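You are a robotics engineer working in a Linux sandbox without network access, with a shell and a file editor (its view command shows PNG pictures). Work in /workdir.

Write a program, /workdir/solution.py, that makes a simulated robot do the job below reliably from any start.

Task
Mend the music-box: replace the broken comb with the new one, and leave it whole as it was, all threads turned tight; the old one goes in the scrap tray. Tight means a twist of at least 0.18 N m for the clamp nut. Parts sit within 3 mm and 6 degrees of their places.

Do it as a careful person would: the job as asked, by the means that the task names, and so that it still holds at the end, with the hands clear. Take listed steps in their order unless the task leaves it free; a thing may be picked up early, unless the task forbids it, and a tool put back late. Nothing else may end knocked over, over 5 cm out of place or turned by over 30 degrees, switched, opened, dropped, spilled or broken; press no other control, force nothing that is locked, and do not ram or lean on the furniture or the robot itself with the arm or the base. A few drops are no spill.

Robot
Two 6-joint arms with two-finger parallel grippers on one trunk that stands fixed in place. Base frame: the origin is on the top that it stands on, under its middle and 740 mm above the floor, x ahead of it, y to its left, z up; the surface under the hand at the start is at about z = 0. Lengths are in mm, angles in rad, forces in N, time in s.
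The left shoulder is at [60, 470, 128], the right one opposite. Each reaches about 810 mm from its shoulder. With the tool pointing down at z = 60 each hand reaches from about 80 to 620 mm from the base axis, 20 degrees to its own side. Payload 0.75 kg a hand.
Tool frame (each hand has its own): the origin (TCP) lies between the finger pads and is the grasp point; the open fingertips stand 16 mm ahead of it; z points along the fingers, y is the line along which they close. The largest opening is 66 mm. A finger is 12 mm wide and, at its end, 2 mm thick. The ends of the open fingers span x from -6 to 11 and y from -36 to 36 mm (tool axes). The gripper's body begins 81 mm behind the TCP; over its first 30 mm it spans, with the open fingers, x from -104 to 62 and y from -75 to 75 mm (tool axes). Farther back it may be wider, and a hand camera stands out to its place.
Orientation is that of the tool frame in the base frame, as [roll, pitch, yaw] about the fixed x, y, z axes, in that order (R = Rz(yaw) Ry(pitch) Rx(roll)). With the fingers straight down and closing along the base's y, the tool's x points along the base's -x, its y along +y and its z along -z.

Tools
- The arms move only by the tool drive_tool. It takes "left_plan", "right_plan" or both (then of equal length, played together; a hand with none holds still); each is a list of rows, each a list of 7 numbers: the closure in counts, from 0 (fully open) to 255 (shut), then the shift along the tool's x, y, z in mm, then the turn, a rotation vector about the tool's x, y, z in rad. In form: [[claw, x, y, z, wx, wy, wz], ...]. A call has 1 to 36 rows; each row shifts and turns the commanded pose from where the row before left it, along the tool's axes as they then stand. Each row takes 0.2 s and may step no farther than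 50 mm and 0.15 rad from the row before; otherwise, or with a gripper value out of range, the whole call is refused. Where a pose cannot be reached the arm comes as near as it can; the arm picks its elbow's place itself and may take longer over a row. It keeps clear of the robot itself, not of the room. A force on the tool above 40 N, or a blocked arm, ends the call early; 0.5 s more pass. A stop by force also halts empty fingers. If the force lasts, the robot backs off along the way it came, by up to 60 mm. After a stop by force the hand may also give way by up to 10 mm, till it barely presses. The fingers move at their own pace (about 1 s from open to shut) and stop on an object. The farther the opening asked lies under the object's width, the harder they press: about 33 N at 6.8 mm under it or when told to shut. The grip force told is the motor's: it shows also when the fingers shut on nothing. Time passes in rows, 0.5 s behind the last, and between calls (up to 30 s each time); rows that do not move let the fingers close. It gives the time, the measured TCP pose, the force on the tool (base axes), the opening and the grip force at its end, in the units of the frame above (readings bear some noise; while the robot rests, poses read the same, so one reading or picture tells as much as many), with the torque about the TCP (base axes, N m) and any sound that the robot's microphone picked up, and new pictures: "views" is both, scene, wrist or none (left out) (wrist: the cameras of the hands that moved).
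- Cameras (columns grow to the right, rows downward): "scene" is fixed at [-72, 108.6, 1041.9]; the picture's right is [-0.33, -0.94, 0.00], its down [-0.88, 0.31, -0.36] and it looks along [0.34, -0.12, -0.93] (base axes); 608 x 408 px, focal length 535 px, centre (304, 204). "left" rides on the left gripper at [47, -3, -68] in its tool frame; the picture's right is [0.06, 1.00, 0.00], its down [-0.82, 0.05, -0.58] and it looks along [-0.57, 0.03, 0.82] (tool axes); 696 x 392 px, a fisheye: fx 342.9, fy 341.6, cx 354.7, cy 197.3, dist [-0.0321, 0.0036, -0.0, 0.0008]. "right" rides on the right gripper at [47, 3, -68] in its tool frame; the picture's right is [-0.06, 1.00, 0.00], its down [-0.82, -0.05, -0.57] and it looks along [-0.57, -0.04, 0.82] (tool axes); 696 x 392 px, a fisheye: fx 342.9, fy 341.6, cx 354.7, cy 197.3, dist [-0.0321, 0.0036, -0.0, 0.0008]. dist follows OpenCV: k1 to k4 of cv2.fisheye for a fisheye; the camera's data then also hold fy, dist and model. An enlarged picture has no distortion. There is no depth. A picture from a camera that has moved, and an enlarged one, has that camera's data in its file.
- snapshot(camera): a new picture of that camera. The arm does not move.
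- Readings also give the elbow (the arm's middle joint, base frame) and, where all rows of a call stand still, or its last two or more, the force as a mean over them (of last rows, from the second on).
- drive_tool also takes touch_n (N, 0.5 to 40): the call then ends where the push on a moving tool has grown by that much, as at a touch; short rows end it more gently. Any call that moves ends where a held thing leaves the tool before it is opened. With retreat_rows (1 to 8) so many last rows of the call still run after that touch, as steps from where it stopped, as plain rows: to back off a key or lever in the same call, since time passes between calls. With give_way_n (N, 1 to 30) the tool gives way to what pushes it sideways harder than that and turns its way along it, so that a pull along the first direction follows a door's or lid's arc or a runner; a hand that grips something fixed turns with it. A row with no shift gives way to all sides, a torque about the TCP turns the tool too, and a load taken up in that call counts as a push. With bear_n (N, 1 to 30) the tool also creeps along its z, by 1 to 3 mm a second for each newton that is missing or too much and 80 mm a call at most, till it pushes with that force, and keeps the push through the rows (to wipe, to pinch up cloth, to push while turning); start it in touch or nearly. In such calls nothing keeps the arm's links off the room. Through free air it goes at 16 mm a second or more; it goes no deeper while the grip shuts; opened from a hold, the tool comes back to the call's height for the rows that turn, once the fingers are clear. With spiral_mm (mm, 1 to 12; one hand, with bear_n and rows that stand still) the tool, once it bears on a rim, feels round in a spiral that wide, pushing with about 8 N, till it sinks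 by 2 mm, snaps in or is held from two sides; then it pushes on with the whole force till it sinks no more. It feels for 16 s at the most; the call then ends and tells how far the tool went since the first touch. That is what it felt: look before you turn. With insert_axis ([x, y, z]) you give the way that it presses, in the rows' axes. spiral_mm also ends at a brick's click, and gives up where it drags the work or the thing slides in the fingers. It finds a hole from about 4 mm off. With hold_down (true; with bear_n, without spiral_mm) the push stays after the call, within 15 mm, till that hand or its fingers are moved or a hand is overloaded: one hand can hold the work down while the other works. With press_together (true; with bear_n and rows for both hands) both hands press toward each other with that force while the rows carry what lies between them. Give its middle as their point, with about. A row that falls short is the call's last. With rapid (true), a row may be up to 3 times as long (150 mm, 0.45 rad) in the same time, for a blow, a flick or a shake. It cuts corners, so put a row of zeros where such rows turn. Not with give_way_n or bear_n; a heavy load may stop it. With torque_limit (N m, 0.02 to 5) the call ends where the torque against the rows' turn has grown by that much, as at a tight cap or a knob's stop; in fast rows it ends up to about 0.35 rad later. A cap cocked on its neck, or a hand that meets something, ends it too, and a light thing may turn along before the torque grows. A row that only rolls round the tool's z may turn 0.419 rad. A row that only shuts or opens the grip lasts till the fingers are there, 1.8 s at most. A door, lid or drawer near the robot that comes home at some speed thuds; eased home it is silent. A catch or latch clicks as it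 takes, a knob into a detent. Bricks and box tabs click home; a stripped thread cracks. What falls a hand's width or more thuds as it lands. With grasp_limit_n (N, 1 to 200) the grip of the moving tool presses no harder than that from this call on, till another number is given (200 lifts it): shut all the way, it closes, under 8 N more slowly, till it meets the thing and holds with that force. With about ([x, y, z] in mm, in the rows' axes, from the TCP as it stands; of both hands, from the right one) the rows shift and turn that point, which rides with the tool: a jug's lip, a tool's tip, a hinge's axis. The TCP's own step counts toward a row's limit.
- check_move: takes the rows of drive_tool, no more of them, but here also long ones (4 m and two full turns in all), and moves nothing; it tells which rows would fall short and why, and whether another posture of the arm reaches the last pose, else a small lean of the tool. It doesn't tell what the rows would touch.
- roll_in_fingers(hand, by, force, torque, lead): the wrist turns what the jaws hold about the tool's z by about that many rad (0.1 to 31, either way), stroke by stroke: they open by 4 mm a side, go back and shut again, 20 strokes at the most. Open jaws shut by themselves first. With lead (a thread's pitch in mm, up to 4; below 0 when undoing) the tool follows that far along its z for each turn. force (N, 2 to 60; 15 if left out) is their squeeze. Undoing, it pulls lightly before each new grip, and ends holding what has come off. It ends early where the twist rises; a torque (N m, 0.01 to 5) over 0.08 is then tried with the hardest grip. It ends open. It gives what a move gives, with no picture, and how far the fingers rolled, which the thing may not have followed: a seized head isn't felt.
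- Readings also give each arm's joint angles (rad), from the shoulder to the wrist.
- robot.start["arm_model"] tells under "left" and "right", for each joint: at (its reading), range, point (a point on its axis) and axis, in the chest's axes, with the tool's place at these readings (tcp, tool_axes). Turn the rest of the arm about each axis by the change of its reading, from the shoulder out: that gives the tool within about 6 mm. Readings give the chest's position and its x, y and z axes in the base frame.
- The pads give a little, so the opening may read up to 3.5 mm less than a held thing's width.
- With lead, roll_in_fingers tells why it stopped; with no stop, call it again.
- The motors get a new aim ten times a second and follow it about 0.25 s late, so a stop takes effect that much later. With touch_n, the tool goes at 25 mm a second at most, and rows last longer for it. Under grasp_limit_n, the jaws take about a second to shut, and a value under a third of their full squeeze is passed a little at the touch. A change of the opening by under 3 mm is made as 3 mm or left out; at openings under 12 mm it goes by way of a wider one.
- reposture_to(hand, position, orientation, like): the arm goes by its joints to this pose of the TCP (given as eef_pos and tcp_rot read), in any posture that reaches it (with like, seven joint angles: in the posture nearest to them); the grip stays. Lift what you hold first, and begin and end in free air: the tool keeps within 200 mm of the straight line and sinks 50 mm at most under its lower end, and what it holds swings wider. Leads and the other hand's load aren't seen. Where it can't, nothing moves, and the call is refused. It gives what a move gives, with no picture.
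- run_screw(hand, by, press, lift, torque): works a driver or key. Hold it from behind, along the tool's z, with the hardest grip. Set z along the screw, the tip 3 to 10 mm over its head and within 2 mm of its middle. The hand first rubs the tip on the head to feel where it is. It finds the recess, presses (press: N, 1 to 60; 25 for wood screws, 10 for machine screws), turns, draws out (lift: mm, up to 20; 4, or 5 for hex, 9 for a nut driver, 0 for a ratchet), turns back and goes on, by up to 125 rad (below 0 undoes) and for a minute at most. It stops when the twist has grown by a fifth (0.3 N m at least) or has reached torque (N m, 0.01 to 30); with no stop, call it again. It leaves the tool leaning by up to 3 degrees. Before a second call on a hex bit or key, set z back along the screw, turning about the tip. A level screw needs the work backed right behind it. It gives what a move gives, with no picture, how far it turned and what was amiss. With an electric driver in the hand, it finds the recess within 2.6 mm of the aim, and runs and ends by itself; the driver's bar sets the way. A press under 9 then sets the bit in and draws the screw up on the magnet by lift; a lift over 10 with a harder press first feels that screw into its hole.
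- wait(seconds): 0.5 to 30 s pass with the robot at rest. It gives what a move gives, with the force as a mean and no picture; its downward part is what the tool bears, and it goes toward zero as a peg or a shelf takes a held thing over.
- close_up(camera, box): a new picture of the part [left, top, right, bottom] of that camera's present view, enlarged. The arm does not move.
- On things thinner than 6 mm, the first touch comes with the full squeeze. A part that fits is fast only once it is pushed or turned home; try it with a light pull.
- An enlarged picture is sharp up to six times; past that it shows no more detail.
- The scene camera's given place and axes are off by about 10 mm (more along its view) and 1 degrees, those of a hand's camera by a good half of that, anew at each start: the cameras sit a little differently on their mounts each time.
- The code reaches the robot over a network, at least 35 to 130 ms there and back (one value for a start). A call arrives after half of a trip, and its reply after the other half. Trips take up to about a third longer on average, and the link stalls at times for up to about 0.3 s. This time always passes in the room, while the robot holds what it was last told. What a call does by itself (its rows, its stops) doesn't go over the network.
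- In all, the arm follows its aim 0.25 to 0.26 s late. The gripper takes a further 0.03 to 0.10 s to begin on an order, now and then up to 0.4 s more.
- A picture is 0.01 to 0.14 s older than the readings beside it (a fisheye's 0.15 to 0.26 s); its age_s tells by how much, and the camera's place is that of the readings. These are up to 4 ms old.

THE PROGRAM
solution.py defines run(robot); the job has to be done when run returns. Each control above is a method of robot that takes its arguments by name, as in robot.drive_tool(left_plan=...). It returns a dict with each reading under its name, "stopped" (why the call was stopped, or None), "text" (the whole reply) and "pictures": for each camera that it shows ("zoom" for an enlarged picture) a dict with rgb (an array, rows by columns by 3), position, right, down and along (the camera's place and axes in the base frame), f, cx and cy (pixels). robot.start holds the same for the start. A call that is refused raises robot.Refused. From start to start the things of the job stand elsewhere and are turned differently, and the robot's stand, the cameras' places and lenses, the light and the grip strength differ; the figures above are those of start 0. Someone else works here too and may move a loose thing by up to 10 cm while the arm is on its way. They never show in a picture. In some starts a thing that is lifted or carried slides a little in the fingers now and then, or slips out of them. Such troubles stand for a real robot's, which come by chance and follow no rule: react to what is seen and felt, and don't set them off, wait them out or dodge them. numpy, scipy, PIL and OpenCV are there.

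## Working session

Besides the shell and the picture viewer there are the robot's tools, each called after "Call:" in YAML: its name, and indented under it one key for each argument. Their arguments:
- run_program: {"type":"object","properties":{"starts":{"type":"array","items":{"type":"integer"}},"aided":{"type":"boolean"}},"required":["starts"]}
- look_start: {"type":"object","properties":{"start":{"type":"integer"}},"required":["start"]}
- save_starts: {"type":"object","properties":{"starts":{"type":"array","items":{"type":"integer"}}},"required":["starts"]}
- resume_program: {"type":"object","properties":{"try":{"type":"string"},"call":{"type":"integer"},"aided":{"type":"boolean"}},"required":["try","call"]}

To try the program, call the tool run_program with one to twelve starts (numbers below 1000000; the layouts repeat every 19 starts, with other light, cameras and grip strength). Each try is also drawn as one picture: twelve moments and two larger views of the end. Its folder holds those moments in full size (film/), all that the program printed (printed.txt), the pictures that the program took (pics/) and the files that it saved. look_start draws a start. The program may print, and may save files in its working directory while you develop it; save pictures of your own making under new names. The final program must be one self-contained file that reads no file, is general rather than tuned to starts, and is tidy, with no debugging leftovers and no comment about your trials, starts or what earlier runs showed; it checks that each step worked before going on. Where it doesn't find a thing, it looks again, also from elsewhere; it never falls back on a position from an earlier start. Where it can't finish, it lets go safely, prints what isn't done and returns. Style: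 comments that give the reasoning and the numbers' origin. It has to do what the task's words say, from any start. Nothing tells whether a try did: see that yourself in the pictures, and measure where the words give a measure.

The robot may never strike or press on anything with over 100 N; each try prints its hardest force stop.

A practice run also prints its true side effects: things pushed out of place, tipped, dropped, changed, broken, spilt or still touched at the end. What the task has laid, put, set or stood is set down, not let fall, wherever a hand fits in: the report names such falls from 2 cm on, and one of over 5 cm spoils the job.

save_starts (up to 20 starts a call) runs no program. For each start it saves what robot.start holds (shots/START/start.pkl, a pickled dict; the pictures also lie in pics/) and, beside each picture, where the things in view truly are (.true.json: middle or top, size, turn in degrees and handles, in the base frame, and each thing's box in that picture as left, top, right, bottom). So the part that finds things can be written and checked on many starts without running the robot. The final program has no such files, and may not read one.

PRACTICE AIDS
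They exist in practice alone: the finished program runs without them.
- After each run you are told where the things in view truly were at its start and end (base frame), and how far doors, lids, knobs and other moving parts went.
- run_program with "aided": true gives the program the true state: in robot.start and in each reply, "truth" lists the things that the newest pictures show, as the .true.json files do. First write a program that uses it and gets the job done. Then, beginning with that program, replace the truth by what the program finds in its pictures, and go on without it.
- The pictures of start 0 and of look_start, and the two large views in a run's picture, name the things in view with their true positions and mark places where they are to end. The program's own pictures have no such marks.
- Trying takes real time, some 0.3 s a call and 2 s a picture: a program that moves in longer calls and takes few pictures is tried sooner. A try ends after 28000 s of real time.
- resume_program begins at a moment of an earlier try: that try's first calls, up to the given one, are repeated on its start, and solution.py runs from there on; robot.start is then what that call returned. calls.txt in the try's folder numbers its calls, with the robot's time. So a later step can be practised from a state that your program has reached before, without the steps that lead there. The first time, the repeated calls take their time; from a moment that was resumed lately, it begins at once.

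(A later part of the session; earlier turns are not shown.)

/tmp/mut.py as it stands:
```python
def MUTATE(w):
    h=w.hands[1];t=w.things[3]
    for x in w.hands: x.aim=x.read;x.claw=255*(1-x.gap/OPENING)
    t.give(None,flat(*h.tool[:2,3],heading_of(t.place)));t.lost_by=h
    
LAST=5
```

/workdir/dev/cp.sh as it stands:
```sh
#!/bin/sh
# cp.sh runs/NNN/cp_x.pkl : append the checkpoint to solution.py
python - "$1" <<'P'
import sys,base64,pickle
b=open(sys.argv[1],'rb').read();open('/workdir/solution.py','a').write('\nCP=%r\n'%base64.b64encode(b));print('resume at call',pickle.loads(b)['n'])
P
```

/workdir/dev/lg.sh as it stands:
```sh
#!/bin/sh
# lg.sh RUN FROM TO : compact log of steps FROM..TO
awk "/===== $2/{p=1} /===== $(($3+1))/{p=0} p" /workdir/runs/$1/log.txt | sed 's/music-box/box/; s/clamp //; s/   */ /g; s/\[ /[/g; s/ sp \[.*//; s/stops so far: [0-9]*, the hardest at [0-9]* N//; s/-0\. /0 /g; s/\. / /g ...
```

Call:
resume_program:
  try: "061_start12"
  call: 378
  aided: true

```text
start 12: the program ran to its end; ended at 1058 s after 370 calls; force stops 7, the hardest at 50 N; side effects: none; picture: runs/064_start12/film.png
truly, at the start (base frame, mm): musical box middle [213.0, -53.0, 40.0], turned -124.0 degrees; new comb middle [338.0, -339.0, 5.0], turned -47.0 degrees; clamp bar middle [183.0, -33.0, 56.0], turned -124.0 degrees; clamp nut middle [206.0, 2.0, 67.0], turned -124.0 degrees; clamp nut middle [159.0, -68.0, 67.0], turned -124.0 degrees; broken comb middle [200.0, -45.0, 47.0], turned -124.0 degrees; scrap tray inside top [354.0, 283.0, 4.0], turned -86.0 degrees; scrap tray middle [354.0, 283.0, 13.0], turned -86.0 degrees; leaflet middle [616.0, 15.0, 133.0], turned -97.0 degrees
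truly, at the end (base frame, mm): musical box middle [213.0, -53.0, 40.0], turned -124.0 degrees; new comb middle [27.0, -230.0, 5.0], turned -164.0 degrees; clamp bar middle [166.0, 55.0, 4.0], turned -126.0 degrees; clamp nut middle [238.0, 46.0, 33.0], turned -26.0 degrees; clamp nut middle [128.0, -99.0, 33.0], turned -176.0 degrees; broken comb middle [351.0, 274.0, 9.0], turned 95.0 degrees; scrap tray inside top [354.0, 283.0, 4.0], turned -86.0 degrees; scrap tray middle [354.0, 283.0, 13.0], turned -86.0 degrees
[5@380] Trouble: the jaws shut to 25.9 mm on the new comb.
[5@419] Trouble: the jaws shut to 25.9 mm on the new comb.
[5@486] Trouble: the fingers have met something beside the new comb.
[5@505] Trouble: the fingers have met something beside the new comb.
[5@524] Trouble: the fingers have met something beside the new comb.
[5@551] Trouble: the jaws shut to 25.6 mm on the new comb.
[5@580] Trouble: the fingers have met something beside the new comb.
[5@599] Trouble: the fingers have met something beside the new comb.
[5@626] Trouble: the jaws shut to 25.6 mm on the new comb.
[5@652] Trouble: the fingers have met something beside the new comb.
[5@679] Trouble: the jaws shut to 25.6 mm on the new comb.
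[5@717] Trouble: the fingers have met something beside the new comb.
[5@717] GAVE UP
```

```bash
cd /workdir && sh dev/lg.sh 064_start12 5 5 | grep -v 'see r box\|let go\|gone' | cut -c1-135 | sed -n 1,62p; grep -m3 'new comb' runs/062_start9/log.txt | cut -c1-200
```

```text
===== 5 fit the new comb
 #2 t=581 part r new comb 0.78 n=103 [165.6 -10.6 -28.2 -27 11.6 -173.4]
 #3 t=584 part r new comb 0.67 n=82 [166.7 -10.6 -29.1 -25.7 10 -173.4]
 #4 t=589 part r new comb 0.63 n=78 [166.7 -10.5 -29.1 -25.6 10.8 -173.3]
 #5 t=593 part r new comb 0.72 n=62 [166.7 -10.5 -28.9 -25.6 11.3 -173.2]
 nestle new comb [7.79 0.63 -2.42 -0.18 0.19 0.17] F [0.4 0.6 4.3] T [-0.21 0 -0.11] z 54.7
 #6 t=597 part r new comb 0.75 n=67 [166.5 -11.6 -26.3 -25.5 4.8 -172.9]
 nestle new comb [-1.01 0.69 -0.17 -4.41 0.25 -0.18] F [1.1 9.5 -2.3] T [-0.2 0.03 -0.11] z 51.2
!!!! Trouble: the jaws shut to 25.9 mm on the new comb.
 #7 fallen r new comb | 0.72 p0 [107 -176 13.] h61 t19 | 0.55 p0 [106 -174 10.] h-118 t20 | 0.50 p0 [113 -161 15.] h-118 t14
 #8 fallen r new comb | 0.57 p0 [105 -177 13.] h62 t19 | 0.56 p0 [105 -177 12.] h62 t19 | 0.56 p0 [105 -177 12.] h62 t19
 #9 t=620 part r new comb 0.75 n=99 [170.5 -7.9 -33.6 -22 0.9 -174.9]
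 #11 t=627 part r new comb 0.83 n=122 [167.6 -7.7 -28.5 -25.8 10 -174.3]
 #12 t=631 part r new comb 0.72 n=91 [169.3 -7.6 -29 -24.5 6.8 -173.2]
 #13 t=636 part r new comb 0.64 n=80 [169.3 -7.5 -29 -24.1 7.8 -173.4]
 #14 t=640 part r new comb 0.62 n=77 [168.8 -7.6 -28.4 -24.7 8.6 -173.4]
 #15 t=644 part r new comb 0.64 n=55 [168.4 -7.6 -28.1 -24.6 9.2 -173.6]
 nestle new comb [6.08 1.24 -1.07 0.11 -0.04 0.05] F [1.2 1.1 4.3] T [-0.25 0.01 -0.11] z 52.7
 #16 t=648 part r new comb 0.78 n=71 [167.8 -9 -24.2 -25.2 -1.2 -172.7]
 nestle new comb [-1.49 -0.46 -0.18 -7.04 -0.48 -0.16] F [2 9.5 -2.8] T [-0.21 0.06 -0.12] z 51.7
!!!! Trouble: the jaws shut to 25.9 mm on the new comb.
 #17 fallen r new comb | 0.74 p0 [102 -176 13.] h61 t18 | 0.74 p0 [102 -176 13.] h61 t18 | 0.74 p0 [102 -176 13.] h61 t18
 #18 fallen r new comb | 0.57 p0 [102 -177 13.] h61 t18 | 0.56 p0 [102 -177 13.] h61 t18 | 0.43 p0 [101 -178 13.] h-118 t13
 #19 t=671 part r new comb 0.72 n=94 [168.8 -8.5 -26.7 -23.9 1.6 -174.9]
 #20 t=675 part r new comb 0.64 n=82 [169.4 -8.8 -29.3 -23.6 7.9 -174.2]
 #21 t=679 part r new comb 0.64 n=78 [169.2 -8.8 -29.2 -23.7 9.2 -174.2]
 #22 t=684 part r new comb 0.64 n=79 [168.6 -8.9 -28.4 -24.1 10.7 -174.2]
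 #23 t=688 part r new comb 0.75 n=63 [168.1 -9.7 -26.4 -24.1 5.7 -174 ]
 nestle new comb [5.18 0.45 -0.83 -3.36 -0.08 -0.49] F [-0.1 0.4 4.4] T [-0.22 0.03 -0.11] z 52.7
 #24 t=692 part r new comb 0.69 n=65 [168.3 -10 -25.6 -24 3.8 -173.8]
 nestle new comb [-1.42 0.6 -0.82 -0.77 -0.2 0.31] F [1 10.1 -4 ] T [-0.2 -0.1 -0.06] z 51.1
 #25 t=695 part r new comb 0.72 n=64 [168.4 -10.2 -25.3 -24 2.3 -173.8]
 nestle new comb [0.57 -0.26 -0.23 -0.74 0.25 -0.1 ] F [-0.2 8.6 -1.8] T [-0.21 -0.08 -0.06] z 51.1
 #26 t=699 held r new comb 0.59 n=53 [0.5 0.1 -0.2 -1.2 0 -0.2] gap 24.5
 #27 t=702 held r new comb 0.67 n=59 [0.3 0.3 0 -0.4 -0.1 0.2] gap 24.5
 #28 t=705 held r new comb 0.72 n=63 [0.4 0.3 -0.1 -0.2 -0.1 0.2] gap 24.5
 [461 drive_tool] stopped in row 28 (right hand): TOUCH; CP now lies on the row's line, as far along as the tool got
 [462 drive_tool] stopped in row 4 (right hand): TOUCH; CP now lies on the row's line, as far along as the tool got
 set down new comb [4.96] F [-0.1 2.2 -3 ] T [0.27 -0.15 0.01] z 22.0
 #29 t=723 see r new comb 0.71 n=91 d [-0.8 0.4 0.1 -0.1 -0.6 0.4] tcp [63.5 -21.5 54.4]
 #30 t=726 see r new comb 0.71 n=90 d [-2.5 0.8 4 0.8 -0.3 0.9] tcp [74.6 9.6 154.1]
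 #31 t=729 see r new comb 0.66 n=87 d [3 -2.2 3.3 1.7 -1.8 -0.8] tcp [72.8 -19.4 72.3]
 #32 t=734 see r new comb 0.53 n=70 d [2.9 1.8 -1.4 0 0 0 ] tcp [72.7 -18.7 30.9]
 #33 t=738 see r new comb 0.58 n=72 d [-0.6 -0.3 0 -0.2 -0.1 -0.2] tcp [68.7 -21.7 31.6]
 #34 t=741 see r new comb 0.53 n=54 d [0.6 0.4 -0.5 -0.1 -0.1 0.2] tcp [68 -19.9 22.3]
 nestle new comb [5.49 -1.07 -5.11 0.09 0.3 -0.04] F [0 -2.2 21.2] T [0.1 0.3 -0.07] z 22.3
 [486 drive_tool] stopped in row 6 (right hand): the force on the tool passed its limit at 48 N (the readings are from after the stop);
!!!! Trouble: the fingers have met something beside the new comb.
 #35 t=749 see r new comb 0.76 n=113 d [-6.4 -3.4 -0.9 -0.1 1.6 0.7] tcp [67.3 -3.3 149.4]
 #36 t=752 see r new comb 0.68 n=91 d [3.5 1.7 2.1 0.8 -1.2 -0.4] tcp [72.4 -15 71 ]
 #37 t=756 see r new comb 0.62 n=79 d [3.1 0.9 -0.7 0.9 -0.2 -0.6] tcp [72.2 -19.9 31.8]
 #38 t=760 see r new comb 0.51 n=65 d [-0.2 -0.5 -0.2 0.2 -0.1 -0.2] tcp [68.3 -22 31.3]
 #39 t=764 see r new comb 0.68 n=67 d [0.4 0.6 -0.2 0.4 0 0 ] tcp [69.7 -19.5 23.4]
 nestle new comb [7.28 -1.46 -6.07 0.65 0.6 0.09] F [-0.4 -4 25.4] T [0.12 0.33 -0.04] z 23.4
 [505 drive_tool] stopped in row 7 (right hand): the force on the tool passed its limit at 49 N (the readings are from after the stop);
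!!!! Trouble: the fingers have met something beside the new comb.
 #40 t=772 see r new comb 0.77 n=114 d [-7 -6.3 -1.8 -1 1.4 1.2] tcp [64.3 -11.4 147.3]
 #41 t=774 see r new comb 0.71 n=91 d [2.8 4 2.2 0.3 -0.7 -0.5] tcp [70.9 -11.7 72.2]
 #42 t=778 see r new comb 0.59 n=76 d [3.3 1.8 -0.8 0.9 -0.3 -0.5] tcp [72.9 -20.6 31.2]
 #43 t=782 see r new comb 0.63 n=78 d [-0.9 -0.6 0 0.1 -0.4 -0.2] tcp [68.1 -21.5 31.6]
 #44 t=786 see r new comb 0.63 n=63 d [0.4 0.9 -0.2 0.3 0 -0.1] tcp [69.4 -18.7 22.7]
 nestle new comb [6.88 -2.28 -5.42 0.78 0.35 0.01] F [-0.3 -2.5 20.6] T [0.05 0.27 -0.04] z 22.7
   truth [('musical box', [278.0, -50.0, 40.0], -50.0, 0), ('new comb', [170.0, -312.0, 5.0], -96.0, 0), ('clamp bar', [251.0, -73.0, 56.0], -50.0, 0), ('clamp nut', [212.0, -239.0, 12.0], 93.0, 90), 
   truth [('musical box', [279.0, -50.0, 40.0], -50.0, 0), ('new comb', [170.0, -312.0, 5.0], -96.0, 0), ('clamp bar', [251.0, -73.0, 56.0], -50.0, 0), ('clamp nut', [212.0, -239.0, 12.0], 93.0, 90), 
```

```bash
cd /workdir && wc -l src/*.py && grep -n "def free_spot" -A48 src/60_handling.py src/70_job.py src/50_sight.py | head -120
```

```text
    93 src/10_geometry.py
   344 src/20_vision.py
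   352 src/30_models.py
   281 src/40_hand.py
   214 src/50_sight.py
   597 src/60_handling.py
   270 src/70_job.py
  2151 total
src/60_handling.py:431:    def free_spot(self, part, ways, suits=None):
src/60_handling.py-432-        """The nearest suitable spot on the bare table to which one of these ways can take a part, with that hand and grip."""
src/60_handling.py-433-        now = part.place
src/60_handling.py-434-        spots = [flat(x, y, heading_of(now) + turned) for x in range(10, 331, 20) for y in range(-440, 441, 20)
src/60_handling.py-435-                 for turned in np.radians(range(-180, 180, 20))]
src/60_handling.py-436-        spots.sort(key=lambda spot: apart(spot, now) + 60 * abs(wrap(heading_of(spot) - heading_of(now))))
src/60_handling.py-437-        outline = np.concatenate([underside(part), *(apply(grip, TIP_SPOTS) for grip in part.grips)])
src/60_handling.py-438-        for margin, ease, ahead in ((40, 0.92, 315), (25, 0.97, 315), (10, 1.02, 340)):
src/60_handling.py-439-            for spot in spots:
src/60_handling.py-440-                points, tcps = apply(spot, outline), apply(spot, [grip[:3, 3] for grip in part.grips])
src/60_handling.py-441-                # The gripper reaches 105 mm from the TCP, and must keep off the trunk, the arms' feet and the leaflet.
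src/60_handling.py-442-                if np.hypot(*tcps[:, :2].T).min() < 175 or tcps[:, 0].max() > ahead or points[:, 0].max() > ahead + 35:
src/60_handling.py-443-                    continue
src/60_handling.py-444-                if min(hand.distance(tcp) for hand in self.hands for tcp in tcps) < 200:
src/60_handling.py-445-                    continue
src/60_handling.py-446-                if self.floor_under(points, part, margin).any():
src/60_handling.py-447-                    continue
src/60_handling.py-448-                able = next(((hand, grip) for hand, grip in ways if hand.strain(spot @ grip) < ease), None)
src/60_handling.py-449-                if able and (suits is None or suits(spot, ease)):
src/60_handling.py-450-                    return spot, *able
src/60_handling.py-451-        raise Trouble(f'there is no room to put the {part.name} down')
src/60_handling.py-452-
src/60_handling.py-453-    def put_at(self, hand, spot):
src/60_handling.py-454-        part = self.load(hand)
src/60_handling.py-455-        self.travel(hand, shift(z=22) @ spot @ inverse(part.local))
src/60_handling.py-456-        self.set_down(hand, spot)
src/60_handling.py-457-        if isinstance(part, Nut):
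src/60_handling.py-458-            # It may have toppled.
src/60_handling.py-459-            part.lost_by = hand
src/60_handling.py-460-            self.retrieve(part)
src/60_handling.py-461-        else:
src/60_handling.py-462-            self.find(hand, part)
src/60_handling.py-463-
src/60_handling.py-464-    def shift_to(self, part, suits):
src/60_handling.py-465-        spot, hand, grip = self.free_spot(part, self.ways_out(part), suits)
src/60_handling.py-466-        self.take(hand, part, grip)
src/60_handling.py-467-        self.put_at(hand, spot)
src/60_handling.py-468-
src/60_handling.py-469-    def lay_aside(self, part, onward):
src/60_handling.py-470-        """Puts a part on the table, at a spot from which it can be taken to one of the onward places."""
src/60_handling.py-471-        self.shift_to(part, lambda spot, ease: any(
src/60_handling.py-472-            hand.strain(spot @ grip) < ease for place in onward for hand, grip in self.ways(part, [spot, place])))
src/60_handling.py-473-
src/60_handling.py-474-    def turner(self, nut, spot, ease=1.0):
src/60_handling.py-475-        """The hand that has reach and room to give a nut at this spot a quarter turn, or None.
src/60_handling.py-476-
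src/60_handling.py-477-        The hand slants across its arm. Slanting along it, the wrist would straighten and flip over.
src/60_handling.py-478-        """
src/60_handling.py-479-        first = spot @ nut.turning_grip()
```

```bash
cd /workdir && cat dev/build.sh dev/rs.sh dev/lg.sh dev/ed.py && ls runs | tail -30
```

```text
#!/bin/sh
# build.sh            -> real program;  build.sh dev/xN.py -> library + experiment
cd /workdir
if [ -z "$1" ]; then cat src/*.py | grep -v '^ *self\.note(' > solution.py; else cat src/*.py dev/xlib.py "$@" > solution.py; fi
python -m py_compile solution.py
#!/bin/sh
# rs.sh RUN STEP PARTINDEX(2 old,3 new,4 bar,5/6 nuts) HAND(0/1) LAST : build a resume with that part just lost
cd /workdir
cat > /tmp/mut.py <<P
def MUTATE(w):
    h=w.hands[$4];t=w.things[$3]
    for x in w.hands: x.aim=x.read;x.claw=255*(1-x.gap/OPENING)
    t.give(None,flat(*h.tool[:2,3],heading_of(t.place)));t.lost_by=h
    $6
LAST=$5
P
sh dev/build.sh dev/x23.py /tmp/mut.py && sh dev/cp.sh runs/$1/cp_$2.pkl
#!/bin/sh
# lg.sh RUN FROM TO : compact log of steps FROM..TO
awk "/===== $2/{p=1} /===== $(($3+1))/{p=0} p" /workdir/runs/$1/log.txt | sed 's/music-box/box/; s/clamp //; s/   */ /g; s/\[ /[/g; s/ sp \[.*//; s/stops so far: [0-9]*, the hardest at [0-9]* N//; s/-0\. /0 /g; s/\. / /g' | grep -vE '^ truth|^CHECK|^ \[[0-9]+ [a-z_]+\] *$' | cut -c1-160
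def rep(f,a,b):
    s=open(f).read();assert s.count(a)==1,(f,a,s.count(a));open(f,'w').write(s.replace(a,b))
def cut(f,a,b,new):
    s=open(f).read();assert s.count(a)==1,(f,a,s.count(a));i=s.index(a);j=s.index(b,i) if b else len(s);open(f,'w').write(s[:i]+new+s[j:])
G,V,M,H,S,A,J=('/workdir/src/'+n+'.py' for n in('10_geometry','20_vision','30_models','40_hand','50_sight','60_handling','70_job'))
058_start104
058_start105
058_start106
058_start107
058_start108
058_start109
059_start110
059_start111
059_start112
059_start113
059_start114
059_start115
059_start116
059_start117
059_start118
059_start124
059_start128
059_start129
060_start113
061_start1
061_start10
061_start12
061_start16
061_start18
061_start4
061_start5
061_start9
062_start9
063_start4
064_start12
```

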